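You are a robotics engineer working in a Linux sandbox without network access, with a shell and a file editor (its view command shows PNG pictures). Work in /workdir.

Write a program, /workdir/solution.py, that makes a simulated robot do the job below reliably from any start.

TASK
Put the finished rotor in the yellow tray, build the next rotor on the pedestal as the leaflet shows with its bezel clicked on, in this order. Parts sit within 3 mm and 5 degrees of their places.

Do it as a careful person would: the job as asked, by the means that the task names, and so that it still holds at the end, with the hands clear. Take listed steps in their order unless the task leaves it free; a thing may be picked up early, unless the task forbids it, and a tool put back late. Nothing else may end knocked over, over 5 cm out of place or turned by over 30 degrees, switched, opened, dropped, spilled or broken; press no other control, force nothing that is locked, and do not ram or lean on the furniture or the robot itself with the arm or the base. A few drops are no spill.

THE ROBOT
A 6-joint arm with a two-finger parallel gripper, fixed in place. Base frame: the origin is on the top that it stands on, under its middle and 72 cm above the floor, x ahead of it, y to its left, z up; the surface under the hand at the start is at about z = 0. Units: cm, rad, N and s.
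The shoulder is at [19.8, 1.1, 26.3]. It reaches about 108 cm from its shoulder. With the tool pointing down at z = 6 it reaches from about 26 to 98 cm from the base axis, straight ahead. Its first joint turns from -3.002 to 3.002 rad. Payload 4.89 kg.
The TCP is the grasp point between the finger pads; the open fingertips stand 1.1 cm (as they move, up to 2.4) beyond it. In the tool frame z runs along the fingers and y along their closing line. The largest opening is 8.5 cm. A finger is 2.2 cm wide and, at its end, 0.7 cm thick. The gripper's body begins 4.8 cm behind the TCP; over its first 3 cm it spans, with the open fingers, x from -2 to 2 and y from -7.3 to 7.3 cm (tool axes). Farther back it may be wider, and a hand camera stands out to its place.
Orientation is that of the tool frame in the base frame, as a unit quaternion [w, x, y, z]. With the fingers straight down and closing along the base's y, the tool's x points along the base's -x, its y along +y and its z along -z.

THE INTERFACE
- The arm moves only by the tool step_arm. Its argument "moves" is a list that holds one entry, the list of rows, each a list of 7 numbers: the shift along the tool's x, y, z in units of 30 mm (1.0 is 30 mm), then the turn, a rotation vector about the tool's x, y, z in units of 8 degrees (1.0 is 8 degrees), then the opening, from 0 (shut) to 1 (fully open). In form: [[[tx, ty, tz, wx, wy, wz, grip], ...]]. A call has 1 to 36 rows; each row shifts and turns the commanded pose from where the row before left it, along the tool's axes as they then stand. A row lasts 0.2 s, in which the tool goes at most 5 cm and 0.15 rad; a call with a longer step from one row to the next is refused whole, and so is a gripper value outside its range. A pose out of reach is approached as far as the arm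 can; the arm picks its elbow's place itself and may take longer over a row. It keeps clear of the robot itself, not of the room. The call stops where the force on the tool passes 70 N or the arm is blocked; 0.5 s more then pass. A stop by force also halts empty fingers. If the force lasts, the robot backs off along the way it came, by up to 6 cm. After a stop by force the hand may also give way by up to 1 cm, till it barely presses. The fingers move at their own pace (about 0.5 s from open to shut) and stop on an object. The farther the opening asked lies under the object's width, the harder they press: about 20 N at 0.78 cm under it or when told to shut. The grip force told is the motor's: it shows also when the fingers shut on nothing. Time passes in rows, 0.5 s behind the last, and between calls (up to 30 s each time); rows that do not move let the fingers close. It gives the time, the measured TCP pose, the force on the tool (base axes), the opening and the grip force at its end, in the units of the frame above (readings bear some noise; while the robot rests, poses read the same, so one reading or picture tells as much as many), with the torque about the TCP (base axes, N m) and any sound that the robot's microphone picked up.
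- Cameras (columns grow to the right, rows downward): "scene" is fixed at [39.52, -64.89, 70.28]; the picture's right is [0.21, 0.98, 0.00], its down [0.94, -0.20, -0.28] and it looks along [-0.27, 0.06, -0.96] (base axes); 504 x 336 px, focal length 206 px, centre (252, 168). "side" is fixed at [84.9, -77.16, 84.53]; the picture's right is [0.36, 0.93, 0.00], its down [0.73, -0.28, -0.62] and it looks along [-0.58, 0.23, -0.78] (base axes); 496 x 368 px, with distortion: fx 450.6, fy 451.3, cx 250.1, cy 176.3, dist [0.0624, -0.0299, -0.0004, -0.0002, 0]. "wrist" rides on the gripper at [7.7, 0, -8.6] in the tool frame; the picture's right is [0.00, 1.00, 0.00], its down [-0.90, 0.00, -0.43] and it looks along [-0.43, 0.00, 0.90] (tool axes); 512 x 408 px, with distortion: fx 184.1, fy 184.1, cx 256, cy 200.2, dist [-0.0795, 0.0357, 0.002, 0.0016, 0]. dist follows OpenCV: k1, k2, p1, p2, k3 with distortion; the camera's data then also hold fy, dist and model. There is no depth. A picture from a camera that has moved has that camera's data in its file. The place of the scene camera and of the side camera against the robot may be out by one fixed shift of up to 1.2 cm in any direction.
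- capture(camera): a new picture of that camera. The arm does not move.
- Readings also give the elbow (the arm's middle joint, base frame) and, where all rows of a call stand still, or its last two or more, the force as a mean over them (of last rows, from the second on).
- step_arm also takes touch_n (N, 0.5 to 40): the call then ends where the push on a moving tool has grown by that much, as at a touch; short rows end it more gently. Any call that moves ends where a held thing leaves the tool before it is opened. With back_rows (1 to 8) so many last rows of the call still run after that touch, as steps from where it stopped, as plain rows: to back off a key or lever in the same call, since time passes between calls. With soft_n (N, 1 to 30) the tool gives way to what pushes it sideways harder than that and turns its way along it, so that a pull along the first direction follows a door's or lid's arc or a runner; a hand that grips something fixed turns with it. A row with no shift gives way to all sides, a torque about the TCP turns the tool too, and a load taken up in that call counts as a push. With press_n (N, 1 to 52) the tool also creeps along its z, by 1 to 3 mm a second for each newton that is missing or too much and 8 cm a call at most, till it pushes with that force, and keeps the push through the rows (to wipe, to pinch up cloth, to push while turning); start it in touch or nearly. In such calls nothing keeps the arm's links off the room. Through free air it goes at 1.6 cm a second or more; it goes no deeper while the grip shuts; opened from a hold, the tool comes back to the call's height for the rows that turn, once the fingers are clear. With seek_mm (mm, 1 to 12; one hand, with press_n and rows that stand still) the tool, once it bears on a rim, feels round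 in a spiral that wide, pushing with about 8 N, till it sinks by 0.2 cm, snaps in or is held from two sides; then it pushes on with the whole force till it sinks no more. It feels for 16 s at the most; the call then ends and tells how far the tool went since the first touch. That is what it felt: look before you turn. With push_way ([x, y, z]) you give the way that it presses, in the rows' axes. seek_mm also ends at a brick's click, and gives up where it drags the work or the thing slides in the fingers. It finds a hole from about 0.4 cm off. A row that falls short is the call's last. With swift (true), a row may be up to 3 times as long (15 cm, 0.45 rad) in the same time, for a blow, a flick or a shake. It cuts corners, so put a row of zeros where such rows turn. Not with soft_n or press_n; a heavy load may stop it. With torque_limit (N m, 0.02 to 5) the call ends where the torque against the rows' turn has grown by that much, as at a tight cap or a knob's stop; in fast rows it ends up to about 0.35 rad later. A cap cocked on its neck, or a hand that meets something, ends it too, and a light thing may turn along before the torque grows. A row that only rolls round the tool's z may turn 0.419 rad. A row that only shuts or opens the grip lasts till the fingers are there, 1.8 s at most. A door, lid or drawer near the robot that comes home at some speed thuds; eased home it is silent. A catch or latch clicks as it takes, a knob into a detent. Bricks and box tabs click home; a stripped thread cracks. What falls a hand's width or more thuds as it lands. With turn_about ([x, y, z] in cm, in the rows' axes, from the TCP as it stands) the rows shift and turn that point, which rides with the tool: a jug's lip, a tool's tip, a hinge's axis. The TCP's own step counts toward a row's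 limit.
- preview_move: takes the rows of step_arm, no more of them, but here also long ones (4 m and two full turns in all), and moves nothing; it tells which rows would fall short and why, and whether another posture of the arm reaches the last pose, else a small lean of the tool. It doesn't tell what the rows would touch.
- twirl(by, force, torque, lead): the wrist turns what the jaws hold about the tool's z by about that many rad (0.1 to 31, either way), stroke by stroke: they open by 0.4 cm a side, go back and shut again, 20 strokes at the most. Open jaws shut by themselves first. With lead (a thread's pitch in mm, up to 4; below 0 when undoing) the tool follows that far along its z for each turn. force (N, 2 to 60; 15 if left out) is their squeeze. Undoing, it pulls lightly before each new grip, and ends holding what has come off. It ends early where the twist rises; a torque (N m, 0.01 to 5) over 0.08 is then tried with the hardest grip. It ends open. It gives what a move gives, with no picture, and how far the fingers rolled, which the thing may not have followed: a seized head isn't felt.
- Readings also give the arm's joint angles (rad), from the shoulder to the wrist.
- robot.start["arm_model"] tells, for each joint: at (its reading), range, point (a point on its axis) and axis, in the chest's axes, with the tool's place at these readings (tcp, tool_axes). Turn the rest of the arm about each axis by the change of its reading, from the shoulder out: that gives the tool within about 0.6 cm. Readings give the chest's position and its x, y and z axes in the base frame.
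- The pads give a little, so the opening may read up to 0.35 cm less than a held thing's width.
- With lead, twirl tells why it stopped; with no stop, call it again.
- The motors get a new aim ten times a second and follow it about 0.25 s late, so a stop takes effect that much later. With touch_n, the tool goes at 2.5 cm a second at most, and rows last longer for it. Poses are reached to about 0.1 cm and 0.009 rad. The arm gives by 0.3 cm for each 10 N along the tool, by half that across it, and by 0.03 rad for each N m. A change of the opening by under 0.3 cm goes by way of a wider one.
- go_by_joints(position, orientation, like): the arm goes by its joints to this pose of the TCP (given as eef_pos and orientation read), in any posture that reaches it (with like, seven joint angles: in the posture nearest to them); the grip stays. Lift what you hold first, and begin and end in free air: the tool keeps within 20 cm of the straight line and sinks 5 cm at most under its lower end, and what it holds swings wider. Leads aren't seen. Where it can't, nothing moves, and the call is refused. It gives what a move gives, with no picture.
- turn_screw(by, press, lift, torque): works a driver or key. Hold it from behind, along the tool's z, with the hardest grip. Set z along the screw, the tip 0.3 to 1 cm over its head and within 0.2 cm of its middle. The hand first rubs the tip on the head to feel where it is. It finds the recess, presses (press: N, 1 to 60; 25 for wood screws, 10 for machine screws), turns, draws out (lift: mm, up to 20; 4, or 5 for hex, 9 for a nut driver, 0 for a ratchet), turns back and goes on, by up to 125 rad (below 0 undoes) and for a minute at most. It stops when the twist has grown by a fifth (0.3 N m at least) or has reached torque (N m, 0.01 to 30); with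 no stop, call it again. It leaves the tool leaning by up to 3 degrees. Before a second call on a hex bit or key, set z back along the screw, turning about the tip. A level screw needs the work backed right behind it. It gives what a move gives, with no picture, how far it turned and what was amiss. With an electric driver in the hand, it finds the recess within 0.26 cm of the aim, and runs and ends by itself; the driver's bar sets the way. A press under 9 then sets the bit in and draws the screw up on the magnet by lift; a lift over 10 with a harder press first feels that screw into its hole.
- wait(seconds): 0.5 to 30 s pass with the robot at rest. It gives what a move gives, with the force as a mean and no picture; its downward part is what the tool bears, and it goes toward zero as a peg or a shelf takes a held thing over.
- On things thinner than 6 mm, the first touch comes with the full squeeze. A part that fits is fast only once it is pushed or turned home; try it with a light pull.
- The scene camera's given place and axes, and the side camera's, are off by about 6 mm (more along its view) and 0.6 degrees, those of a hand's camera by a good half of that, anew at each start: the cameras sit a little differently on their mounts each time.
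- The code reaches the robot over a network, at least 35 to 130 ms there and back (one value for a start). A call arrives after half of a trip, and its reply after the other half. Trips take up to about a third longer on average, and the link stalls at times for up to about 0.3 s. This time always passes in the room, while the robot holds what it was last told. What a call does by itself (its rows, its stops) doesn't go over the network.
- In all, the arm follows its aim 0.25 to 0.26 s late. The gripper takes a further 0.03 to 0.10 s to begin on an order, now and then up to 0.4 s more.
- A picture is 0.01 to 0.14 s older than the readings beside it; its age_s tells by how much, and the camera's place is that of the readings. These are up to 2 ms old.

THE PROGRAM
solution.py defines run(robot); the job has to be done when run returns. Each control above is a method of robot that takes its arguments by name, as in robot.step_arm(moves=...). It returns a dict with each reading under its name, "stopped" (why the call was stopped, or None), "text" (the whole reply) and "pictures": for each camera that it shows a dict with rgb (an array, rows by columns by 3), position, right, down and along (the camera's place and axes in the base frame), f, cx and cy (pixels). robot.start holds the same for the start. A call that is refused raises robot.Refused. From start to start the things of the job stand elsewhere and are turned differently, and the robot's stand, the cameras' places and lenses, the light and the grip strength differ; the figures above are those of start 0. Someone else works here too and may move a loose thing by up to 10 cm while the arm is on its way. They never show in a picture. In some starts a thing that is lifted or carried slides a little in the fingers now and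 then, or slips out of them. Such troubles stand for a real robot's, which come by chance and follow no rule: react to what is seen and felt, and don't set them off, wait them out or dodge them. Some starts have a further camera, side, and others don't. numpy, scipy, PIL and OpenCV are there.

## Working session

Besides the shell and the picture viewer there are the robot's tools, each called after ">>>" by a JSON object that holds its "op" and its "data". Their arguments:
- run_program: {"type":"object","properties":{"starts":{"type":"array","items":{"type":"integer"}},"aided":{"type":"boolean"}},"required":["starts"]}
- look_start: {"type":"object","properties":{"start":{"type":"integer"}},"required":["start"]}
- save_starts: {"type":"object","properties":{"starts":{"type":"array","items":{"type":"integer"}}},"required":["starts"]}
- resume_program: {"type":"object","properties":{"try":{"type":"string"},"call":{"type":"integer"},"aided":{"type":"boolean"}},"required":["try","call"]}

Start 0 reads:
clock: 0.0
eef_pos: [22.8, -42.92, 32.5]
orientation: [0.0, 0.0, 1.0, 0.0]
ft_force: [-0.1, -0.8, -0.5]
wrist_torque: [-0.04, -0.01, 0.0]
opening: 8.52
gripper_force: 0.1
joint angles: [-1.492, -0.075, 0.0, 1.957, 1.881, 1.571, -1.492]
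elbow: [6.1, 3.43, 68.63]
chest position: [0.01, -0.01, 26.28]
chest axes: [[1.0, 0.0, 0.0], [0.0, 1.0, 0.0], [0.0, 0.0, 1.0]]
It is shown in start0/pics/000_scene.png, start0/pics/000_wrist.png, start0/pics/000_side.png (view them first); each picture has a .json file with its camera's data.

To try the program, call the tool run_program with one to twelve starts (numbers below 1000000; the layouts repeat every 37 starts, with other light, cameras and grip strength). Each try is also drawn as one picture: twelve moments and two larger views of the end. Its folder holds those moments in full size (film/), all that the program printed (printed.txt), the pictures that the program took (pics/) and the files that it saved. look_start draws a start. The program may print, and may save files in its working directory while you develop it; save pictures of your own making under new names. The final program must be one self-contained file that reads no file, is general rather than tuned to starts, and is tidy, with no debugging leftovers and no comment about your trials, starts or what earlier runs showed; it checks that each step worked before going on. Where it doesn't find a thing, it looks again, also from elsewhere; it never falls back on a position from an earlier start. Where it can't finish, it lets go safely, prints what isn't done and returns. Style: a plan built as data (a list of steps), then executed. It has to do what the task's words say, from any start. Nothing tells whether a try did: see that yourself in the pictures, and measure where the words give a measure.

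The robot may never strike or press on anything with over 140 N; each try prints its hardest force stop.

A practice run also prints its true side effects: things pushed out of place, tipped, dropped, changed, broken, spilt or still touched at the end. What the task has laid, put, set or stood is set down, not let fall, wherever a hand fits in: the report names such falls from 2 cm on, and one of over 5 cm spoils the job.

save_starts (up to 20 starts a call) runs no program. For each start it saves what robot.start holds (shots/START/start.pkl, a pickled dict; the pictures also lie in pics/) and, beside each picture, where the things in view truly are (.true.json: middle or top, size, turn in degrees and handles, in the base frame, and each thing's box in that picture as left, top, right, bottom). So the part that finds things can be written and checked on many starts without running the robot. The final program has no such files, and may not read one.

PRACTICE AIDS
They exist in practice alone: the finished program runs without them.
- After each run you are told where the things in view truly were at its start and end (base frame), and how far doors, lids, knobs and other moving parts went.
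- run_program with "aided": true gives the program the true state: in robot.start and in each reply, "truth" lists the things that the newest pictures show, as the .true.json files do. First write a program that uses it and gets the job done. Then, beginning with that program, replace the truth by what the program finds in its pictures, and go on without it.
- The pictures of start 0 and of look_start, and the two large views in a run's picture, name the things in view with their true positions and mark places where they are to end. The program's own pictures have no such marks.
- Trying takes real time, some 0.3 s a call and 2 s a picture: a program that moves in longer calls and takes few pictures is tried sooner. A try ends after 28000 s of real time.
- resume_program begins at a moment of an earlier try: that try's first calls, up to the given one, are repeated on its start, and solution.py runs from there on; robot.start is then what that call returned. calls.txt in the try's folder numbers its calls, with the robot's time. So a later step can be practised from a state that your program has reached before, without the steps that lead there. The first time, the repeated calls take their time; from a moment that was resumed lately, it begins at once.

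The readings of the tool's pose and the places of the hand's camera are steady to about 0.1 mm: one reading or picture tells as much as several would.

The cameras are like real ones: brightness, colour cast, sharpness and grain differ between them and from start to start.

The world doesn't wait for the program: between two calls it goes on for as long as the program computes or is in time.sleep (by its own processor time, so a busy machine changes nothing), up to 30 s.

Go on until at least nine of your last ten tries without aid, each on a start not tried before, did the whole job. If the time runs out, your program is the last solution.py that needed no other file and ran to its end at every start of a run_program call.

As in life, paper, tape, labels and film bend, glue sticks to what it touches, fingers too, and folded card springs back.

```bash
cd /workdir; ls -laR . | head -50; cat start0/pics/*.json; nproc; free -g; python3 -c "import numpy, scipy, cv2, PIL; print(numpy.__version__, scipy.__version__, cv2.__version__, PIL.__version__)"
```

```text
.:
total 16
drwxr-xr-x  4 agent agent 4096 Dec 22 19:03 .
drwxr-xr-x 22 root  root  4096 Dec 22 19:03 ..
drwxr-xr-x  2 agent agent 4096 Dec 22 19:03 pics
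drwxr-xr-x  3 agent agent 4096 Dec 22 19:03 start0

./pics:
total 8
drwxr-xr-x 2 agent agent 4096 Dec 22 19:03 .
drwxr-xr-x 4 agent agent 4096 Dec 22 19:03 ..

./start0:
total 12
drwxr-xr-x 3 agent agent 4096 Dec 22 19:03 .
drwxr-xr-x 4 agent agent 4096 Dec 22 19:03 ..
drwxr-xr-x 2 agent agent 4096 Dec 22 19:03 pics

./start0/pics:
total 756
drwxr-xr-x 2 agent agent   4096 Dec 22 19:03 .
drwxr-xr-x 3 agent agent   4096 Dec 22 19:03 ..
-rw-r--r-- 1 agent agent    195 Jan  1  1970 000_scene.json
-rw-r--r-- 1 agent agent 228751 Jan  1  1970 000_scene.png
-rw-r--r-- 1 agent agent    273 Jan  1  1970 000_side.json
-rw-r--r-- 1 agent agent 240464 Jan  1  1970 000_side.png
-rw-r--r-- 1 agent agent    271 Jan  1  1970 000_wrist.json
-rw-r--r-- 1 agent agent 278988 Jan  1  1970 000_wrist.png
{"position": [39.52, -64.89, 70.28], "right": [0.2111, 0.9775, 0.0], "down": [0.9397, -0.2029, -0.2754], "along": [-0.2692, 0.0581, -0.9613], "f": 206.4, "cx": 252.0, "cy": 168.0, "age_s": 0.108}{"position": [84.9, -77.16, 84.53], "right": [0.3634, 0.9316, 0.0], "down": [0.7295, -0.2846, -0.6219], "along": [-0.5794, 0.226, -0.7831], "f": 450.6, "cx": 250.1, "cy": 176.3, "fy": 451.3, "dist": [0.0624, -0.0299, -0.0004, -0.0002, 0], "model": "radial", "age_s": 0.096}{"position": [15.14, -42.98, 41.16], "right": [-0.0005, 1.0, -0.0001], "down": [0.9031, 0.0004, 0.4294], "along": [0.4294, 0.0001, -0.9031], "f": 184.1, "cx": 256.0, "cy": 200.2, "fy": 184.1, "dist": [-0.0795, 0.0357, 0.002, 0.0016, 0], "model": "radial", "age_s": 0.033}2
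               total        used        free      shared  buff/cache   available
Mem:               3           0           3           0           0           3
Swap:              0           0           0
2.3.5 1.16.1 4.12.0 12.3.0
```

View /workdir/start0/pics/000_scene.png

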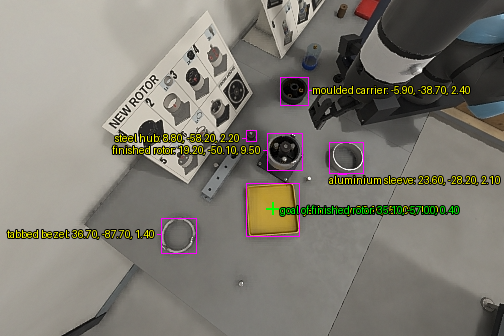

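View /workdir/start0/pics/000_wrist.png

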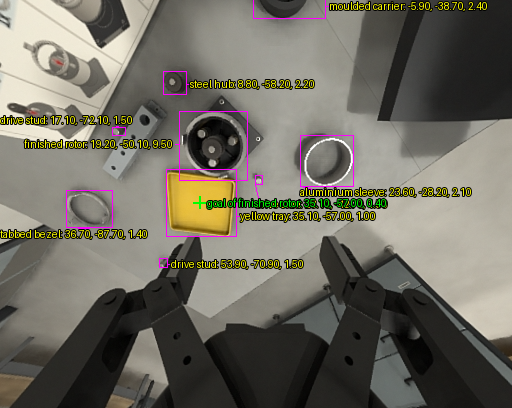

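View /workdir/start0/pics/000_side.png

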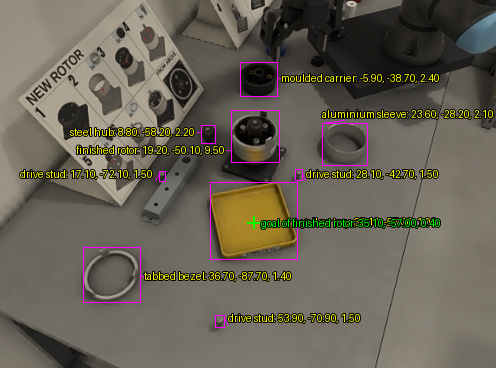

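>>> {"op": "save_starts", "data": {"starts": [0,1,2,3,4,5,6,7,8,9,10,11,12,13,14,15,16,17,18,19]}}

```text
shots/0: start.pkl, pics/000_scene.true.json, pics/000_wrist.true.json, pics/000_side.true.json
shots/1: start.pkl, pics/000_scene.true.json, pics/000_wrist.true.json, pics/000_side.true.json
shots/2: start.pkl, pics/000_scene.true.json, pics/000_wrist.true.json, pics/000_side.true.json
shots/3: start.pkl, pics/000_scene.true.json, pics/000_wrist.true.json, pics/000_side.true.json
shots/4: start.pkl, pics/000_scene.true.json, pics/000_wrist.true.json, pics/000_side.true.json
shots/5: start.pkl, pics/000_scene.true.json, pics/000_wrist.true.json, pics/000_side.true.json
shots/6: start.pkl, pics/000_scene.true.json, pics/000_wrist.true.json, pics/000_side.true.json
shots/7: start.pkl, pics/000_scene.true.json, pics/000_wrist.true.json, pics/000_side.true.json
shots/8: start.pkl, pics/000_scene.true.json, pics/000_wrist.true.json, pics/000_side.true.json
shots/9: start.pkl, pics/000_scene.true.json, pics/000_wrist.true.json, pics/000_side.true.json
shots/10: start.pkl, pics/000_scene.true.json, pics/000_wrist.true.json, pics/000_side.true.json
shots/11: start.pkl, pics/000_scene.true.json, pics/000_wrist.true.json, pics/000_side.true.json
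shots/12: start.pkl, pics/000_scene.true.json, pics/000_wrist.true.json, pics/000_side.true.json
shots/13: start.pkl, pics/000_scene.true.json, pics/000_wrist.true.json, pics/000_side.true.json
shots/14: start.pkl, pics/000_scene.true.json, pics/000_wrist.true.json, pics/000_side.true.json
shots/15: start.pkl, pics/000_scene.true.json, pics/000_wrist.true.json, pics/000_side.true.json
shots/16: start.pkl, pics/000_scene.true.json, pics/000_wrist.true.json, pics/000_side.true.json
shots/17: start.pkl, pics/000_scene.true.json, pics/000_wrist.true.json, pics/000_side.true.json
shots/18: start.pkl, pics/000_scene.true.json, pics/000_wrist.true.json, pics/000_side.true.json
shots/19: start.pkl, pics/000_scene.true.json, pics/000_wrist.true.json, pics/000_side.true.json
```

>>> {"op": "save_starts", "data": {"starts": [20,21,22,23,24,25,26,27,28,29,30,31,32,33,34,35,36]}}

```text
shots/20: start.pkl, pics/000_scene.true.json, pics/000_wrist.true.json, pics/000_side.true.json
shots/21: start.pkl, pics/000_scene.true.json, pics/000_wrist.true.json, pics/000_side.true.json
shots/22: start.pkl, pics/000_scene.true.json, pics/000_wrist.true.json, pics/000_side.true.json
shots/23: start.pkl, pics/000_scene.true.json, pics/000_wrist.true.json, pics/000_side.true.json
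shots/24: start.pkl, pics/000_scene.true.json, pics/000_wrist.true.json, pics/000_side.true.json
shots/25: start.pkl, pics/000_scene.true.json, pics/000_wrist.true.json, pics/000_side.true.json
shots/26: start.pkl, pics/000_scene.true.json, pics/000_wrist.true.json, pics/000_side.true.json
shots/27: start.pkl, pics/000_scene.true.json, pics/000_wrist.true.json, pics/000_side.true.json
shots/28: start.pkl, pics/000_scene.true.json, pics/000_wrist.true.json, pics/000_side.true.json
shots/29: start.pkl, pics/000_scene.true.json, pics/000_wrist.true.json, pics/000_side.true.json
shots/30: start.pkl, pics/000_scene.true.json, pics/000_wrist.true.json, pics/000_side.true.json
shots/31: start.pkl, pics/000_scene.true.json, pics/000_wrist.true.json, pics/000_side.true.json
shots/32: start.pkl, pics/000_scene.true.json, pics/000_wrist.true.json, pics/000_side.true.json
shots/33: start.pkl, pics/000_scene.true.json, pics/000_wrist.true.json, pics/000_side.true.json
shots/34: start.pkl, pics/000_scene.true.json, pics/000_wrist.true.json, pics/000_side.true.json
shots/35: start.pkl, pics/000_scene.true.json, pics/000_wrist.true.json, pics/000_side.true.json
shots/36: start.pkl, pics/000_scene.true.json, pics/000_wrist.true.json, pics/000_side.true.json
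```

```bash
cd /workdir; ls shots/0 shots/0/pics; cat shots/0/pics/000_side.true.json; echo; cat shots/0/pics/000_wrist.true.json; echo; python3 -c "
import pickle
s=pickle.load(open('shots/0/start.pkl','rb'))
for k,v in s.items():
    if k=='pictures':
        for c,p in v.items(): print(c,{a:(b if a!='rgb' else b.shape) for a,b in p.items()})
    else: print(k,':',v)
"
```

```text
shots/0:
pics
start.pkl

shots/0/pics:
000_scene.json
000_scene.png
000_scene.true.json
000_side.json
000_side.png
000_side.true.json
000_wrist.json
000_wrist.png
000_wrist.true.json
{"time_s": 0.0, "things": [{"name": "finished rotor", "centre": [19.2, -50.1, 9.5], "size": [10.7, 10.7, 7.8], "yaw": 135.0, "tilt": 0, "foot_top_z": [5.6, 13.4], "box": [231, 110, 279, 162]}, {"name": "yellow tray", "top": [35.1, -57.0, 0.4], "size": [14.8, 14.8], "yaw": 82.0}, {"name": "aluminium sleeve", "centre": [23.6, -28.2, 2.1], "size": [10.0, 10.0, 4.2], "yaw": 30.0, "tilt": 0, "foot_top_z": [0.0, 4.2], "box": [322, 123, 367, 165]}, {"name": "moulded carrier", "centre": [-5.9, -38.7, 2.4], "size": [10.0, 10.0, 4.8], "yaw": -13.0, "tilt": 0, "foot_top_z": [0.0, 4.8], "box": [240, 62, 277, 96]}, {"name": "drive stud", "centre": [53.9, -70.9, 1.5], "size": [1.4, 1.4, 3.0], "yaw": -165.0, "tilt": 0, "foot_top_z": [0.0, 3.0], "box": [215, 315, 224, 327]}, {"name": "drive stud", "centre": [28.1, -42.7, 1.5], "size": [1.4, 1.4, 3.0], "yaw": -168.0, "tilt": 0, "foot_top_z": [0.0, 3.0], "box": [295, 169, 302, 180]}, {"name": "drive stud", "centre": [17.1, -72.1, 1.5], "size": [1.4, 1.4, 3.0], "yaw": 94.0, "tilt": 0, "foot_top_z": [0.0, 3.0], "box": [159, 171, 165, 181]}, {"name": "steel hub", "centre": [8.8, -58.2, 2.2], "size": [3.4, 3.4, 4.3], "yaw": 95.0, "tilt": 0, "foot_top_z": [0.0, 4.3], "box": [201, 125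, 215, 143]}, {"name": "tabbed bezel", "centre": [36.7, -87.7, 1.4], "size": [10.7, 10.7, 2.7], "yaw": -56.0, "tilt": 0, "foot_top_z": [0.0, 2.7], "box": [83, 247, 140, 302]}, {"name": "yellow tray", "centre": [35.1, -57.0, 1.0], "size": [16.0, 16.0, 2.0], "yaw": 82.0, "tilt": 0, "foot_top_z": [0.0, 2.0], "box": [210, 182, 297, 259]}]}
{"time_s": 0.0, "things": [{"name": "finished rotor", "centre": [19.2, -50.1, 9.5], "size": [10.7, 10.7, 7.8], "yaw": 135.0, "tilt": 0, "foot_top_z": [5.6, 13.4], "box": [179, 111, 247, 180]}, {"name": "yellow tray", "top": [35.1, -57.0, 0.4], "size": [14.8, 14.8], "yaw": 82.0}, {"name": "aluminium sleeve", "centre": [23.6, -28.2, 2.1], "size": [10.0, 10.0, 4.2], "yaw": 30.0, "tilt": 0, "foot_top_z": [0.0, 4.2], "box": [300, 135, 353, 186]}, {"name": "moulded carrier", "centre": [-5.9, -38.7, 2.4], "size": [10.0, 10.0, 4.8], "yaw": -13.0, "tilt": 0, "foot_top_z": [0.0, 4.8], "box": [253, -50, 325, 18]}, {"name": "drive stud", "centre": [53.9, -70.9, 1.5], "size": [1.4, 1.4, 3.0], "yaw": -165.0, "tilt": 0, "foot_top_z": [0.0, 3.0], "box": [159, 258, 167, 267]}, {"name": "drive stud", "centre": [28.1, -42.7, 1.5], "size": [1.4, 1.4, 3.0], "yaw": -168.0, "tilt": 0, "foot_top_z": [0.0, 3.0], "box": [255, 175, 262, 184]}, {"name": "drive stud", "centre": [17.1, -72.1, 1.5], "size": [1.4, 1.4, 3.0], "yaw": 94.0, "tilt": 0, "foot_top_z": [0.0, 3.0], "box": [112, 127, 125, 135]}, {"name": "steel hub", "centre": [8.8, -58.2, 2.2], "size": [3.4, 3.4, 4.3], "yaw": 95.0, "tilt": 0, "foot_top_z": [0.0, 4.3], "box": [163, 71, 186, 94]}, {"name": "tabbed bezel", "centre": [36.7, -87.7, 1.4], "size": [10.7, 10.7, 2.7], "yaw": -56.0, "tilt": 0, "foot_top_z": [0.0, 2.7], "box": [66, 190, 112, 227]}, {"name": "yellow tray", "centre": [35.1, -57.0, 1.0], "size":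 [16.0, 16.0, 2.0], "yaw": 82.0, "tilt": 0, "foot_top_z": [0.0, 2.0], "box": [166, 169, 236, 236]}]}
stopped : None
text : clock: 0.0
eef_pos: [22.8, -42.92, 32.5]
orientation: [0.0, 0.0, 1.0, 0.0]
ft_force: [-0.1, -0.8, -0.5]
wrist_torque: [-0.04, -0.01, 0.0]
opening: 8.52
gripper_force: 0.1
joint angles: [-1.492, -0.075, 0.0, 1.957, 1.881, 1.571, -1.492]
elbow: [6.1, 3.43, 68.63]
chest position: [0.01, -0.01, 26.28]
chest axes: [[1.0, 0.0, 0.0], [0.0, 1.0, 0.0], [0.0, 0.0, 1.0]]
clock : 0.0
eef_pos : [22.8, -42.92, 32.5]
orientation : [0.0, 0.0, 1.0, 0.0]
ft_force : [-0.1, -0.8, -0.5]
wrist_torque : [-0.04, -0.01, 0.0]
opening : 8.52
gripper_force : 0.1
joint angles : [-1.492, -0.075, 0.0, 1.957, 1.881, 1.571, -1.492]
elbow : [6.1, 3.43, 68.63]
chest position : [0.01, -0.01, 26.28]
chest axes : [[1.0, 0.0, 0.0], [0.0, 1.0, 0.0], [0.0, 0.0, 1.0]]
scene {'position': array([ 39.52, -64.89,  70.28]), 'right': array([0.2111, 0.9775, 0.    ]), 'down': array([ 0.9397, -0.2029, -0.2754]), 'along': array([-0.2692,  0.0581, -0.9613]), 'f': 206.4, 'cx': 252.0, 'cy': 168.0, 'age_s': 0.108, 'rgb': (336, 504, 3)}
wrist {'position': array([ 15.14, -42.98,  41.16]), 'right': array([-5.e-04,  1.e+00, -1.e-04]), 'down': array([9.031e-01, 4.000e-04, 4.294e-01]), 'along': array([ 4.294e-01,  1.000e-04, -9.031e-01]), 'f': 184.1, 'cx': 256.0, 'cy': 200.2, 'fy': 184.1, 'dist': array([-0.0795,  0.0357,  0.002 ,  0.0016,  0.    ]), 'model': 'radial', 'age_s': 0.033, 'rgb': (408, 512, 3)}
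side {'position': array([ 84.9 , -77.16,  84.53]), 'right': array([0.3634, 0.9316, 0.    ]), 'down': array([ 0.7295, -0.2846, -0.6219]), 'along': array([-0.5794,  0.226 , -0.7831]), 'f': 450.6, 'cx': 250.1, 'cy': 176.3, 'fy': 451.3, 'dist': array([ 0.0624, -0.0299, -0.0004, -0.0002,  0.    ]), 'model': 'radial', 'age_s': 0.096, 'rgb': (368, 496, 3)}
arm_model : {'at': [-1.49295, -0.07592, 0.0, 1.95704, 1.88129, 1.5708, -1.49295], 'range': [[-2.96706, 2.96706], [-1.65806, 1.95477], [0.0, 0.0], [0.03491, 2.86234], [-1.15192, 4.76475], [-2.96706, 2.96706], [-3.05433, 3.05433]], 'point': [[6.0, 0.0, 0.0], [19.76, 1.07, 0.0], [19.76, 1.07, 0.0], [6.45, 3.27, 42.38], [9.35, -33.95, 30.41], [22.01, -32.96, 30.41], [22.79, -42.93, 20.41]], 'axis': [[0.0, 0.0, 1.0], [0.997, 0.0777, 0.0], [0.0, 0.0, 0.0], [0.997, 0.0777, 0.0], [-0.997, -0.0777, 0.0], [-0.0777, 0.997, -0.0001], [0.0, -0.0001, -1.0]], 'slides': [False, False, False, False, False, False, False], 'tcp': [22.79, -42.93, 6.2], 'tool_axes': [[-1.0, 0.0, 0.0], [0.0, 1.0, -0.0001], [0.0, -0.0001, -1.0]]}
```

```bash
cd /workdir; mkdir -p tmp; cat > mont.py <<'E'
import sys,cv2,numpy as np
def mont(files,out,cols=2,scale=1.0,crop=None):
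    ims=[cv2.imread(f) if isinstance(f,str) else f for f in files]
    if crop: ims=[i[crop[1]:crop[3],crop[0]:crop[2]] for i in ims]
    ims=[cv2.resize(i,None,fx=scale,fy=scale,interpolation=cv2.INTER_CUBIC) for i in ims]
    h=max(i.shape[0] for i in ims); w=max(i.shape[1] for i in ims)
    rows=(len(ims)+cols-1)//cols
    M=np.zeros((rows*h,cols*w,3),np.uint8)
    for k,i in enumerate(ims):
        M[k//cols*h:k//cols*h+i.shape[0],k%cols*w:k%cols*w+i.shape[1]]=i
    cv2.imwrite(out,M)
if __name__=='__main__':
    mont(sys.argv[4:],sys.argv[1],int(sys.argv[2]),float(sys.argv[3]))
E
python3 mont.py tmp/a.png 1 3 shots/0/pics/000_side.png
python3 mont.py tmp/b.png 3 1 $(for i in 1 2 3 4 5 6 7 8 9 10 11 12; do echo shots/$i/pics/000_scene.png; done)
python3 mont.py tmp/c.png 3 1 $(for i in 1 2 3 4 5 6 7 8 9 ; do echo shots/$i/pics/000_side.png; done)

```

```text
(no output)
```

View /workdir/tmp/a.png

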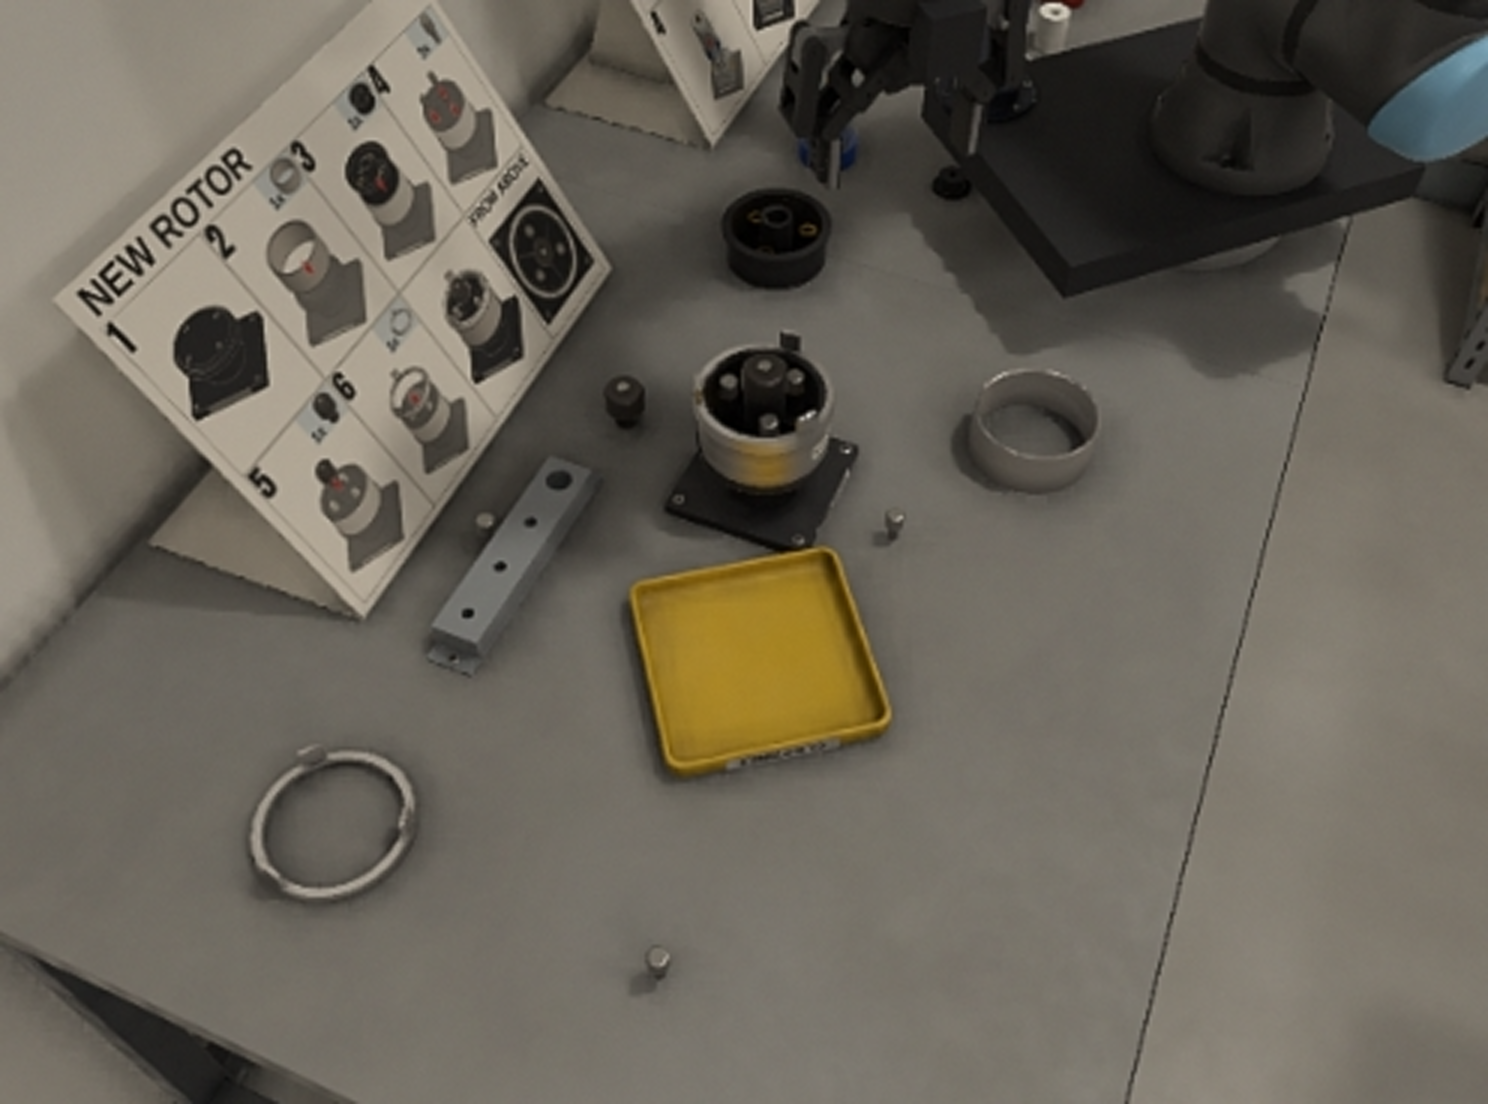

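View /workdir/tmp/b.png

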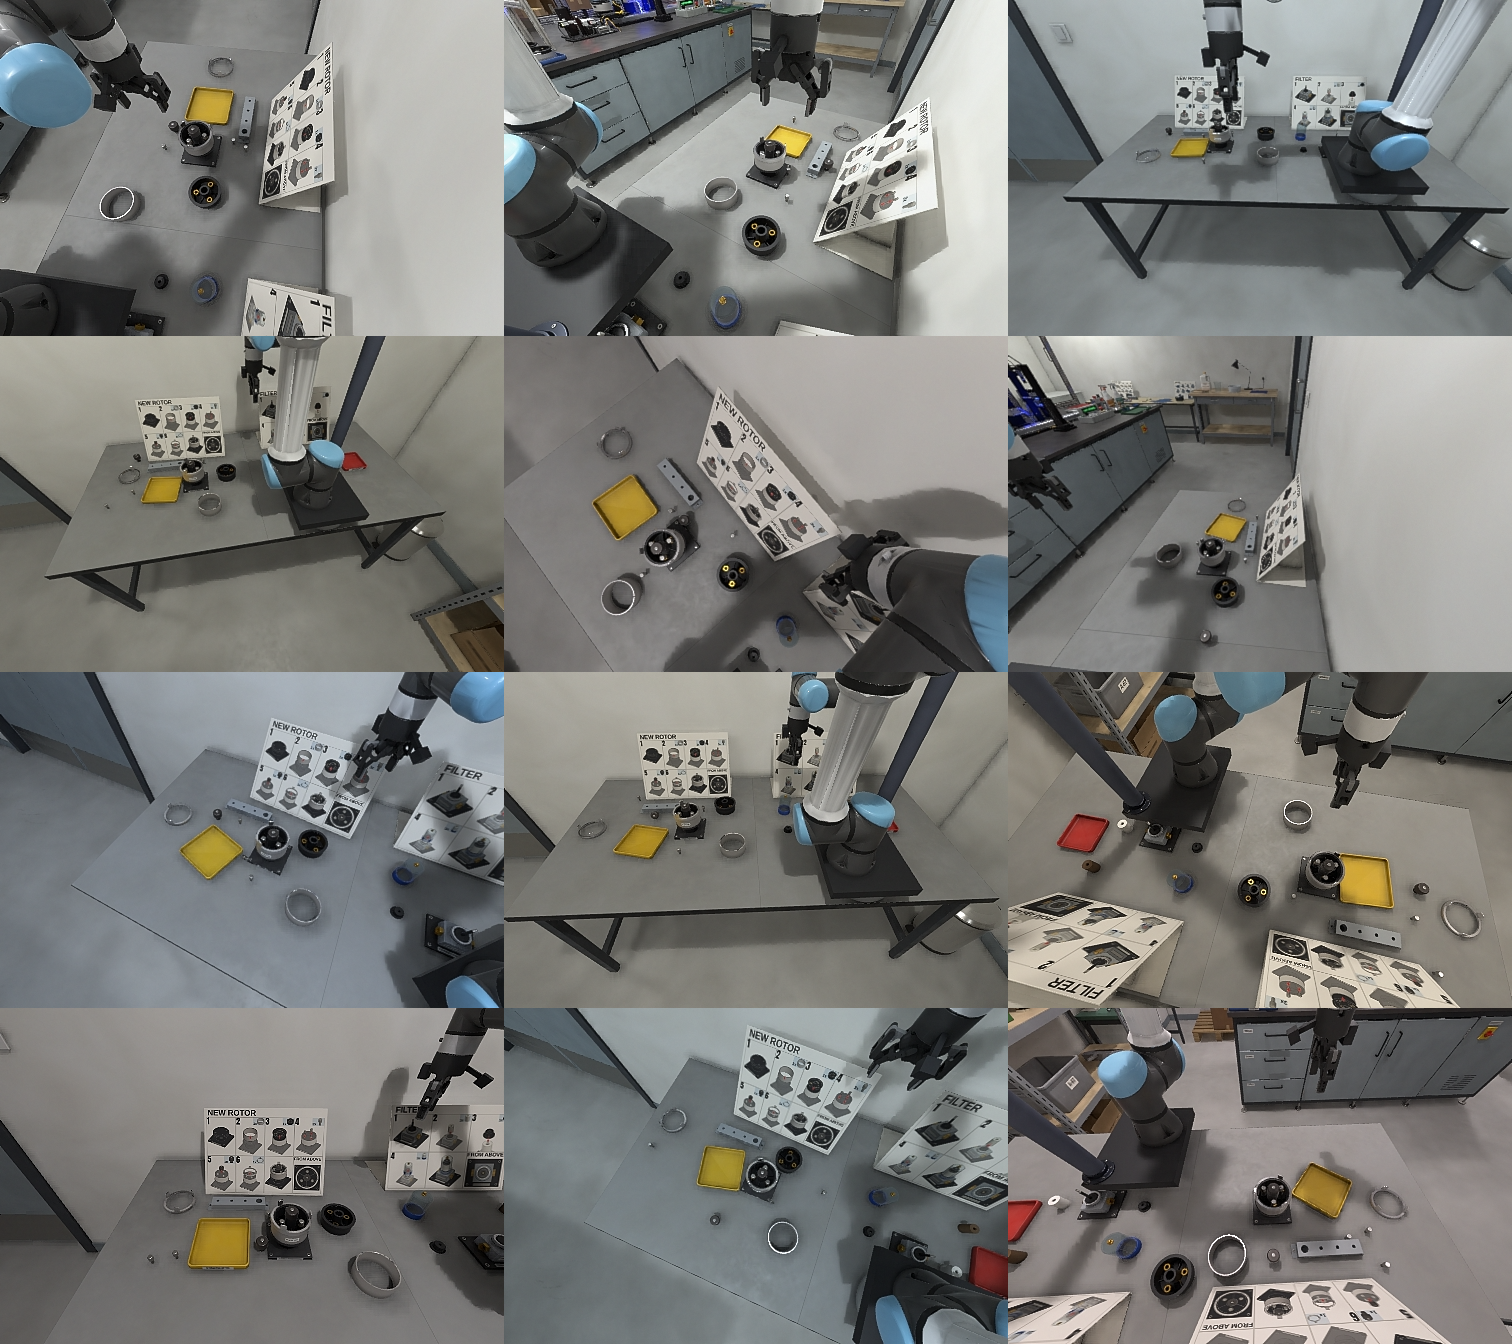

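```bash
cd /workdir; cat > tab.py <<'E'
import json,pickle,glob,numpy as np
def truth(s):
    T=[]
    for f in sorted(glob.glob(f'shots/{s}/pics/*.true.json')):
        for t in json.load(open(f))['things']:
            if 'centre' not in t: continue
            if not any(u['name']==t['name'] and u['centre']==t['centre'] for u in T): T.append(t)
    return T
if __name__=='__main__':
  for s in range(37):
    st=pickle.load(open(f'shots/{s}/start.pkl','rb'))
    T=truth(s)
    print(s,st['eef_pos'],np.round(st['orientation'],2).tolist(),'j',st['joint angles'][0], st['chest position'][2])
    print('   ',' | '.join(f"{t['name'].split()[-1]} {t['centre'][0]:.0f},{t['centre'][1]:.0f},{t['foot_top_z'][0]}-{t['foot_top_z'][1]} y{t['yaw']:.0f}"+(f" T{t['tilt']}" if t['tilt'] else '') for t in sorted(T,key=lambda t:t['name'])))
E
python3 tab.py; python3 - <<'E'
import sys; sys.path.insert(0,'/workdir')
import os; os.chdir('/workdir')
from tab import *
import collections
c=collections.Counter()
for s in range(37):
    for t in truth(s): c[(t['name'],tuple(t['size']))]+=1
for k in sorted(c): print(k,c[k])
E
```

```text
0 [22.8, -42.92, 32.5] [0.0, 0.0, 1.0, 0.0] j -1.492 26.28
    sleeve 24,-28,0.0-4.2 y30 | stud 54,-71,0.0-3.0 y-165 | stud 28,-43,0.0-3.0 y-168 | stud 17,-72,0.0-3.0 y94 | rotor 19,-50,5.6-13.4 y135 | carrier -6,-39,0.0-4.8 y-13 | hub 9,-58,0.0-4.3 y95 | bezel 37,-88,0.0-2.7 y-56 | tray 35,-57,0.0-2.0 y82
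1 [54.96, -19.9, 27.8] [0.0, 0.0, 1.0, 0.0] j -0.642 26.31
    sleeve 36,-7,0.0-4.2 y-112 | stud 63,-38,0.0-3.0 y-120 | stud 61,-42,0.0-3.0 y136 | stud 58,-14,0.0-3.0 y19 | rotor 59,-27,5.6-13.4 y-180 | leaflet 63,-59,0.0-26.5 y180 | carrier 43,-32,0.0-4.8 y128 | hub 66,-15,0.0-4.3 y20 | bezel 99,-26,0.0-2.7 y-52 | tray 78,-26,0.0-2.0 y180
2 [42.37, -35.29, 33.61] [0.0, 0.0, 1.0, 0.0] j -1.038 26.28
    sleeve 37,-19,0.0-4.2 y-78 | stud 45,-37,0.0-3.0 y-64 | stud 89,-22,0.0-3.0 y-48 | stud 56,-33,0.0-3.0 y100 | bowl 12,-38,0.0-9.3 y180 | rotor 54,-27,5.6-13.4 y-180 | leaflet 57,-58,0.0-26.5 y-180 | carrier 30,-36,0.0-4.8 y-143 | hub 65,-44,0.0-4.3 y-74 | bezel 91,-46,0.0-2.7 y19
3 [49.48, 12.27, 36.69] [0.0, 0.0, 1.0, 0.0] j -0.026 26.3
    sleeve 40,-16,0.0-4.2 y-142 | stud 60,-39,0.0-3.0 y-159 | stud 69,-12,0.0-3.0 y98 | stud 75,-35,0.0-3.0 y80 | rotor 64,-27,5.6-13.4 y-180 | carrier 41,-38,0.0-4.8 y-8 | hub 96,-40,0.0-4.3 y-147 | bezel 97,-16,0.0-2.7 y-5
4 [21.08, -48.35, 30.31] [0.0, 0.0, 1.0, 0.0] j -1.536 26.31
    sleeve 48,-10,0.0-4.2 y139 | nut 12,-25,0.0-1.6 y180 | stud 50,-41,0.0-3.0 y8 | stud 93,-17,0.0-3.0 y118 | stud 83,-24,0.0-3.0 y41 | bowl 12,-38,0.0-9.3 y180 | rotor 54,-27,5.6-13.4 y180 | leaflet -5,-58,0.0-26.5 y180 | leaflet 58,-57,0.0-26.5 y176 | carrier 38,-29,0.0-4.8 y-130 | hub 85,-50,0.0-4.3 y-15 | bezel 87,-37,0.0-2.7 y-97
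5 [25.05, -59.3, 29.64] [0.0, 0.0, 1.0, 0.0] j -1.477 26.3
    sleeve 52,-6,0.0-4.2 y-4 | stud 63,-33,0.0-3.0 y-69 | stud 53,-14,0.0-3.0 y-132 | stud 44,-43,0.0-3.0 y-109 | bowl 12,-38,0.0-9.3 y180 | rotor 54,-27,5.6-13.4 y-180 | leaflet 50,-58,0.0-26.5 y178 | leaflet -5,-58,0.0-26.5 y180 | carrier 35,-36,0.0-4.8 y163 | hub 58,-35,0.0-4.3 y-33 | bezel 94,-33,0.0-2.7 y-176
6 [44.24, 11.86, 37.03] [0.0, 0.0, 1.0, 0.0] j -0.04 26.31
    sleeve 55,-7,0.0-4.2 y-93 | stud 62,-17,0.0-3.0 y-36 | stud 55,-40,0.0-3.0 y55 | stud 83,-42,0.0-3.0 y-58 | rotor 54,-27,5.6-13.4 y-180 | carrier 41,-35,0.0-4.8 y-76 | hub 26,-32,0.0-4.3 y-124 | bezel 93,-29,0.0-2.7 y109
7 [59.15, 3.7, 30.62] [0.0, 0.0, 1.0, 0.0] j -0.185 26.31
    sleeve 40,28,0.0-4.2 y73 | nut 30,2,0.0-1.6 y-135 | stud 77,36,0.0-3.0 y-49 | stud 54,39,0.0-3.0 y-13 | stud 62,38,-0.3-2.7 y-26 T116 | bowl 39,-8,0.0-9.3 y-135 | rotor 61,30,5.6-13.4 y-135 | leaflet 79,7,0.0-26.5 y-139 | carrier 59,15,0.0-4.8 y85 | hub 82,43,0.0-4.3 y77 | bezel 89,57,0.0-2.7 y-93
8 [20.67, -38.33, 26.67] [0.0, 0.0, 1.0, 0.0] j -1.538 26.3
    sleeve 46,-15,0.0-4.2 y6 | nut 22,-25,0.0-1.6 y180 | element -9,-39,0.0-4.0 y180 | stud 92,-49,0.0-3.0 y-168 | stud 60,-39,0.0-3.0 y-110 | stud 66,-13,0.0-3.0 y32 | element -5,-23,0.0-4.0 y180 | bowl 22,-38,0.0-9.3 y180 | rotor 64,-27,5.6-13.4 y180 | leaflet 5,-58,0.0-26.5 y180 | carrier 50,-41,0.0-4.8 y-55 | hub 81,-36,-1.1-4.2 y-58 T69 | bezel 106,-28,0.0-2.7 y117
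9 [49.99, -15.19, 30.87] [0.0, 0.0, 1.0, 0.0] j -0.625 26.3
    sleeve 44,-6,0.0-4.2 y-139 | stud 88,-47,0.0-3.0 y126 | stud 83,-34,0.0-3.0 y29 | stud 47,-35,0.0-3.0 y124 | rotor 54,-27,5.6-13.4 y-180 | carrier 35,-36,0.0-4.8 y33 | hub 85,-25,0.0-4.3 y166 | bezel 97,-31,0.0-2.7 y-101 | tray 68,-25,0.0-2.0 y94
10 [48.96, -14.95, 29.73] [0.0, 0.0, 1.0, 0.0] j -0.634 26.29
    sleeve 39,23,0.0-4.2 y-16 | nut 30,2,0.0-1.6 y-135 | element 18,-30,0.0-4.0 y-135 | stud 78,56,0.0-3.0 y-154 | stud 82,61,0.0-3.0 y124 | stud 71,27,0.0-3.0 y-27 | bowl 39,-8,0.0-9.3 y-135 | rotor 61,30,5.6-13.4 y-135 | leaflet 41,-34,0.0-26.5 y-135 | carrier 54,14,0.0-4.8 y20 | hub 64,37,0.0-4.3 y-141 | bezel 97,44,0.0-2.7 y141
11 [47.78, 33.82, 34.21] [0.0, -0.0, 1.0, 0.0] j 0.428 26.31
    sleeve 6,40,0.0-4.2 y-149 | stud 19,99,0.0-3.0 y45 | stud 16,48,-0.3-3.2 y-45 T31 | stud 27,31,0.0-3.0 y82 | bowl 33,12,0.0-9.3 y-90 | rotor 22,54,5.6-13.4 y-90 | leaflet 53,54,0.0-26.5 y-93 | carrier 33,48,0.0-4.8 y-85 | hub 3,63,0.0-4.3 y177 | bezel 32,97,0.0-2.7 y21
12 [57.27, -1.87, 28.26] [0.0, 0.0, 1.0, 0.0] j -0.3 26.3
    sleeve 31,-41,0.0-4.2 y91 | stud 72,-36,0.0-3.0 y-89 | stud 65,-38,0.0-3.0 y77 | stud 73,-46,0.0-3.0 y-25 | rotor 44,-27,5.6-13.4 y-180 | carrier 17,-46,0.0-4.8 y44 | hub 43,-42,0.0-4.3 y175 | bezel 83,-28,0.0-2.7 y-156 | tray 62,-21,0.0-2.0 y54
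13 [60.01, 5.27, 36.19] [0.0, 0.0, 1.0, 0.0] j -0.152 26.3
    sleeve 56,-41,0.0-4.2 y-103 | stud 87,-26,0.0-3.0 y147 | stud 88,-39,0.0-3.0 y-123 | stud 75,-46,0.0-3.0 y-86 | rotor 59,-27,5.6-13.4 y-180 | carrier 36,-32,0.0-4.8 y-94 | hub 40,-19,0.0-4.3 y10 | bezel 100,-26,0.0-2.7 y-148
14 [27.16, -45.6, 34.77] [0.0, 0.0, 1.0, 0.0] j -1.407 26.3
    sleeve 29,-36,0.0-4.2 y174 | stud 36,-79,0.0-3.0 y159 | stud 28,-89,0.0-3.0 y-61 | stud 13,-56,0.0-3.0 y-22 | rotor 23,-54,5.6-13.4 y135 | carrier 1,-52,0.0-4.8 y125 | hub 16,-66,0.0-4.3 y-165 | bezel 46,-88,0.0-2.7 y-14 | tray 40,-62,0.0-2.0 y111
15 [18.59, -48.92, 35.76] [0.0, 0.0, 1.0, 0.0] j -1.588 26.3
    sleeve 26,-36,0.0-4.2 y156 | stud 55,-65,0.0-3.0 y88 | stud 28,-60,0.0-3.0 y-142 | stud 40,-54,0.0-3.0 y99 | rotor 23,-54,5.6-13.4 y135 | leaflet 7,-76,0.0-26.5 y133 | carrier 1,-44,0.0-4.8 y-136 | hub 34,-44,0.0-4.3 y139 | bezel 36,-93,0.0-2.7 y113 | tray 37,-66,0.0-2.0 y135
16 [32.47, -30.18, 27.41] [0.0, 0.0, 1.0, 0.0] j -1.19 26.31
    sleeve 52,-15,0.0-4.2 y-162 | nut 17,-25,0.0-1.6 y180 | stud 85,-10,0.0-3.0 y52 | stud 64,-20,0.0-3.0 y-173 | stud 65,-36,0.0-3.0 y69 | bowl 17,-38,0.0-9.3 y180 | rotor 59,-27,5.6-13.4 y-180 | carrier 34,-39,0.0-4.8 y-35 | hub 65,-14,0.0-4.3 y73 | bezel 103,-28,0.0-2.7 y37
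17 [46.15, -21.01, 36.6] [0.0, 0.0, 1.0, -0.0] j -0.782 26.29
    sleeve 46,-15,0.0-4.2 y-160 | nut 22,-25,0.0-1.6 y180 | stud 82,-38,0.0-3.0 y-49 | stud 73,-35,0.0-3.0 y142 | stud 55,-41,0.0-3.0 y33 | bowl 22,-38,0.0-9.3 y180 | rotor 64,-27,5.6-13.4 y-180 | carrier 47,-37,0.0-4.8 y98 | hub 87,-35,0.0-4.3 y79 | bezel 106,-22,0.0-2.7 y144
18 [43.96, -16.08, 36.78] [0.0, -0.0, 1.0, 0.0] j -0.731 26.3
    sleeve 28,-36,0.0-4.2 y146 | stud 20,-86,0.0-3.0 y144 | stud 30,-85,-0.1-1.5 y42 T90 | stud 36,-93,0.0-3.0 y-175 | rotor 19,-50,5.6-13.4 y135 | carrier 10,-56,0.0-4.8 y-159 | hub 4,-46,0.0-4.3 y-1 | bezel 43,-76,0.0-2.7 y121
19 [47.91, 9.3, 29.52] [0.0, 0.0, 1.0, 0.0] j -0.099 26.31
    sleeve 31,-13,0.0-4.2 y-3 | stud 80,-45,0.0-3.0 y-141 | stud 100,-23,0.0-3.0 y20 | stud 48,-21,0.0-3.0 y87 | rotor 59,-27,5.6-13.4 y-180 | carrier 51,-39,0.0-4.8 y51 | hub 67,-45,0.0-4.3 y81 | bezel 100,-41,0.0-2.7 y-142
20 [7.27, -58.98, 31.64] [0.0, 0.0, 1.0, 0.0] j -1.778 26.3
    sleeve 28,-39,0.0-4.2 y36 | stud 24,-90,0.0-3.0 y68 | stud 22,-70,0.0-3.0 y-137 | stud 9,-65,0.0-3.0 y-67 | bowl -18,-35,0.0-9.3 y135 | rotor 19,-57,5.6-13.4 y135 | leaflet -6,-76,0.0-26.5 y133 | carrier -4,-40,0.0-4.8 y71 | hub 5,-57,0.0-4.3 y-95 | bezel 42,-87,0.0-2.7 y89 | tray 37,-67,0.0-2.0 y-135
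21 [38.53, -22.98, 31.86] [0.0, 0.0, 1.0, 0.0] j -0.958 26.3
    sleeve 38,-5,0.0-4.2 y73 | nut 17,-25,0.0-1.6 y180 | stud 61,-41,0.0-3.0 y68 | stud 91,-21,0.0-3.0 y-19 | stud 59,-45,0.0-3.0 y-78 | bowl 17,-38,0.0-9.3 y180 | rotor 59,-27,5.6-13.4 y-180 | carrier 42,-34,0.0-4.8 y-142 | hub 60,-14,0.0-4.3 y88 | bezel 101,-34,0.0-2.7 y-21
22 [56.62, -22.37, 33.43] [0.0, 0.0, 1.0, 0.0] j -0.66 26.29
    sleeve 46,-40,0.0-4.2 y17 | stud 57,-45,0.0-3.0 y26 | stud 87,-22,0.0-3.0 y159 | stud 56,-37,0.0-3.0 y45 | rotor 54,-27,5.6-13.4 y-180 | leaflet 59,-58,0.0-26.5 y179 | carrier 28,-33,0.0-4.8 y76 | hub 81,-32,0.0-4.3 y-159 | bezel 91,-40,0.0-2.7 y80 | tray 70,-20,0.0-2.0 y-91
23 [13.4, -46.8, 29.82] [0.0, 0.0, 1.0, 0.0] j -1.702 26.31
    sleeve 28,-26,0.0-4.2 y-77 | stud 16,-83,0.0-3.0 y-16 | stud 15,-59,0.0-3.0 y-10 | stud 23,-77,0.0-3.0 y3 | bowl -18,-28,0.0-9.3 y135 | rotor 19,-50,5.6-13.4 y135 | leaflet -4,-67,0.0-26.5 y131 | carrier -0,-38,0.0-4.8 y-68 | hub 51,-61,0.0-4.3 y-44 | bezel 49,-74,0.0-2.7 y53 | tray 33,-60,0.0-2.0 y-139
24 [52.45, -1.98, 28.94] [0.0, 0.0, 1.0, 0.0] j -0.335 26.28
    sleeve 60,-18,0.0-4.2 y-153 | nut 32,-25,0.0-1.6 y180 | stud 73,-42,0.0-3.0 y151 | stud 63,-38,0.0-3.0 y12 | stud 58,-32,0.0-3.0 y150 | rotor 74,-27,5.6-13.4 y-180 | carrier 50,-40,0.0-4.8 y-81 | hub 73,-20,0.0-4.3 y-178 | bezel 108,-20,0.0-2.7 y-58
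25 [24.26, -38.88, 32.31] [0.0, 0.0, 1.0, 0.0] j -1.449 26.31
    sleeve 34,-20,0.0-4.2 y25 | nut 22,-25,0.0-1.6 y180 | stud 69,-36,0.0-3.0 y162 | stud 74,-32,0.0-3.0 y-176 | stud 88,-47,0.0-3.0 y88 | bowl 22,-38,0.0-9.3 y180 | rotor 64,-27,5.6-13.4 y180 | leaflet 5,-58,0.0-26.5 y180 | carrier 52,-34,0.0-4.8 y53 | hub 63,-20,0.0-4.3 y77 | bezel 98,-37,0.0-2.7 y-122
26 [39.53, -36.95, 31.41] [0.0, -0.0, 1.0, 0.0] j -1.107 26.29
    sleeve 34,-42,0.0-4.2 y125 | stud 32,-78,0.0-3.0 y166 | stud 31,-72,0.0-3.0 y175 | stud 26,-61,0.0-3.0 y29 | rotor 23,-54,5.6-13.4 y135 | carrier 12,-59,0.0-4.8 y3 | hub 27,-86,-0.7-4.1 y143 T90 | bezel 51,-81,0.0-2.7 y-76 | tray 40,-64,0.0-2.0 y-134
27 [58.94, -5.38, 29.11] [0.0, 0.0, 1.0, 0.0] j -0.356 26.3
    sleeve 38,-14,0.0-4.2 y-171 | stud 84,-43,0.0-3.0 y74 | stud 53,-44,0.0-3.0 y64 | stud 37,-40,0.0-3.0 y161 | rotor 54,-27,5.6-13.4 y-180 | carrier 45,-40,0.0-4.8 y89 | hub 87,-24,0.0-4.3 y119 | bezel 97,-40,0.0-2.7 y63 | tray 69,-27,0.0-2.0 y10
28 [59.67, 15.77, 32.21] [0.0, 0.0, 1.0, 0.0] j 0.044 26.29
    sleeve 47,-17,0.0-4.2 y-69 | stud 56,-36,0.0-3.0 y-155 | stud 71,-18,0.0-3.0 y92 | stud 101,-38,0.0-3.0 y-74 | rotor 64,-27,5.6-13.4 y-180 | carrier 37,-32,0.0-4.8 y22 | hub 63,-37,0.0-4.3 y-119 | bezel 101,-27,0.0-2.7 y105
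29 [-8.07, -37.96, 37.09] [0.0, 0.0, 1.0, 0.0] j 1.553 26.31
    sleeve 37,-35,0.0-4.2 y-11 | nut -9,-19,0.0-1.6 y135 | stud 34,-75,0.0-3.0 y-169 | stud 5,-59,0.0-3.0 y22 | stud 6,-55,0.0-3.0 y-2 | bowl -18,-28,0.0-9.3 y135 | rotor 19,-50,5.6-13.4 y135 | carrier -5,-41,0.0-4.8 y-13 | bezel 48,-80,0.0-2.7 y128
30 [48.82, -31.66, 27.21] [0.0, 0.0, 1.0, 0.0] j -0.892 26.3
    sleeve 36,-20,0.0-4.2 y-94 | stud 64,-34,0.0-3.0 y8 | stud 81,-44,0.0-3.0 y-75 | stud 56,-42,0.0-3.0 y55 | bowl 12,-38,0.0-9.3 y180 | rotor 54,-27,5.6-13.4 y-180 | leaflet 51,-58,0.0-26.5 y-179 | carrier 37,-37,0.0-4.8 y-5 | hub 47,-40,0.0-4.3 y-77 | bezel 93,-39,0.0-2.7 y-37 | tray 73,-22,0.0-2.0 y-80
31 [55.39, 30.09, 28.27] [0.0, 0.0, 1.0, 0.0] j 0.314 26.31
    sleeve 7,35,0.0-4.2 y84 | stud 34,95,0.0-3.0 y-140 | stud 28,57,0.0-3.0 y-100 | stud 41,81,0.0-3.0 y71 | bowl 33,7,0.0-9.3 y-90 | rotor 22,49,5.6-13.4 y-90 | leaflet 53,53,0.0-26.5 y-90 | leaflet 53,-10,0.0-26.5 y-90 | carrier 25,29,0.0-4.8 y169 | hub 30,82,0.0-4.3 y-56 | bezel 16,90,0.0-2.7 y148
32 [29.85, -54.88, 35.93] [0.0, 0.0, 1.0, 0.0] j -1.386 26.3
    sleeve 36,-17,0.0-4.2 y89 | stud 100,-11,0.0-3.0 y8 | stud 62,-14,0.0-3.0 y-45 | stud 63,-41,0.0-3.0 y-126 | bowl 22,-38,0.0-9.3 y180 | rotor 64,-27,5.6-13.4 y-180 | leaflet 5,-58,0.0-26.5 y180 | carrier 37,-37,0.0-4.8 y108 | hub 65,-19,0.0-4.3 y166 | bezel 102,-38,0.0-2.7 y63
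33 [2.29, 54.3, 34.97] [0.0, 0.0, 1.0, 0.0] j 1.391 26.29
    sleeve 23,23,0.0-4.2 y11 | stud 21,81,0.0-3.0 y-37 | stud 33,63,0.0-3.0 y149 | stud 12,54,0.0-3.0 y-129 | rotor 22,49,5.6-13.4 y-90 | carrier 35,40,0.0-4.8 y-15 | hub 8,69,0.0-4.3 y-46 | bezel 34,87,0.0-2.7 y53 | tray 21,68,0.0-2.0 y-90
34 [19.19, -47.42, 27.55] [0.0, 0.0, 1.0, 0.0] j -1.576 26.32
    sleeve 38,-38,0.0-4.2 y-30 | nut 17,-25,0.0-1.6 y180 | element -14,-39,0.0-4.0 y180 | stud 92,-51,0.0-3.0 y74 | stud 58,-17,0.0-3.0 y-122 | stud 82,-38,0.0-3.0 y110 | bowl 17,-38,0.0-9.3 y180 | rotor 59,-27,5.6-13.4 y180 | leaflet 0,-58,0.0-26.5 y180 | carrier 55,-38,0.0-4.8 y-106 | hub 76,-36,-1.0-4.3 y-115 T68 | bezel 98,-21,0.0-2.7 y70
35 [30.76, -38.98, 27.6] [0.0, 0.0, 1.0, 0.0] j -1.3 26.3
    sleeve 10,-46,0.0-4.2 y66 | stud 23,-81,0.0-3.0 y73 | stud 34,-42,0.0-3.0 y-48 | stud 33,-49,0.0-3.0 y10 | rotor 23,-54,5.6-13.4 y135 | carrier 18,-29,0.0-4.8 y88 | hub 31,-82,0.0-4.3 y74 | bezel 45,-83,0.0-2.7 y-114 | tray 42,-62,0.0-2.0 y142
36 [33.3, -42.66, 29.56] [0.0, 0.0, 1.0, 0.0] j -1.269 26.3
    sleeve 26,-29,0.0-4.2 y-101 | nut 12,-25,0.0-1.6 y180 | stud 52,-39,0.0-3.0 y74 | stud 54,-43,0.0-3.0 y94 | stud 66,-34,0.0-3.0 y145 | bowl 12,-38,0.0-9.3 y180 | rotor 54,-27,5.6-13.4 y-180 | leaflet 56,-57,0.0-26.5 y179 | carrier 42,-31,0.0-4.8 y-16 | hub 33,-42,0.0-4.3 y-161 | bezel 96,-37,0.0-2.7 y175
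('aluminium sleeve', (10.0, 10.0, 4.2)) 37
('baffle nut', (3.8, 3.8, 1.6)) 12
('clogged element', (3.2, 3.2, 4.0)) 3
('drive stud', (1.4, 1.4, 3.0)) 111
('element', (3.2, 3.2, 4.0)) 1
('filter bowl', (5.8, 5.8, 9.3)) 19
('finished rotor', (10.7, 10.7, 7.8)) 37
('leaflet', (42.0, 19.3, 26.5)) 21
('moulded carrier', (10.0, 10.0, 4.8)) 37
('steel hub', (3.4, 3.4, 4.3)) 36
('tabbed bezel', (10.7, 10.7, 2.7)) 37
('yellow tray', (16.0, 16.0, 2.0)) 14
```

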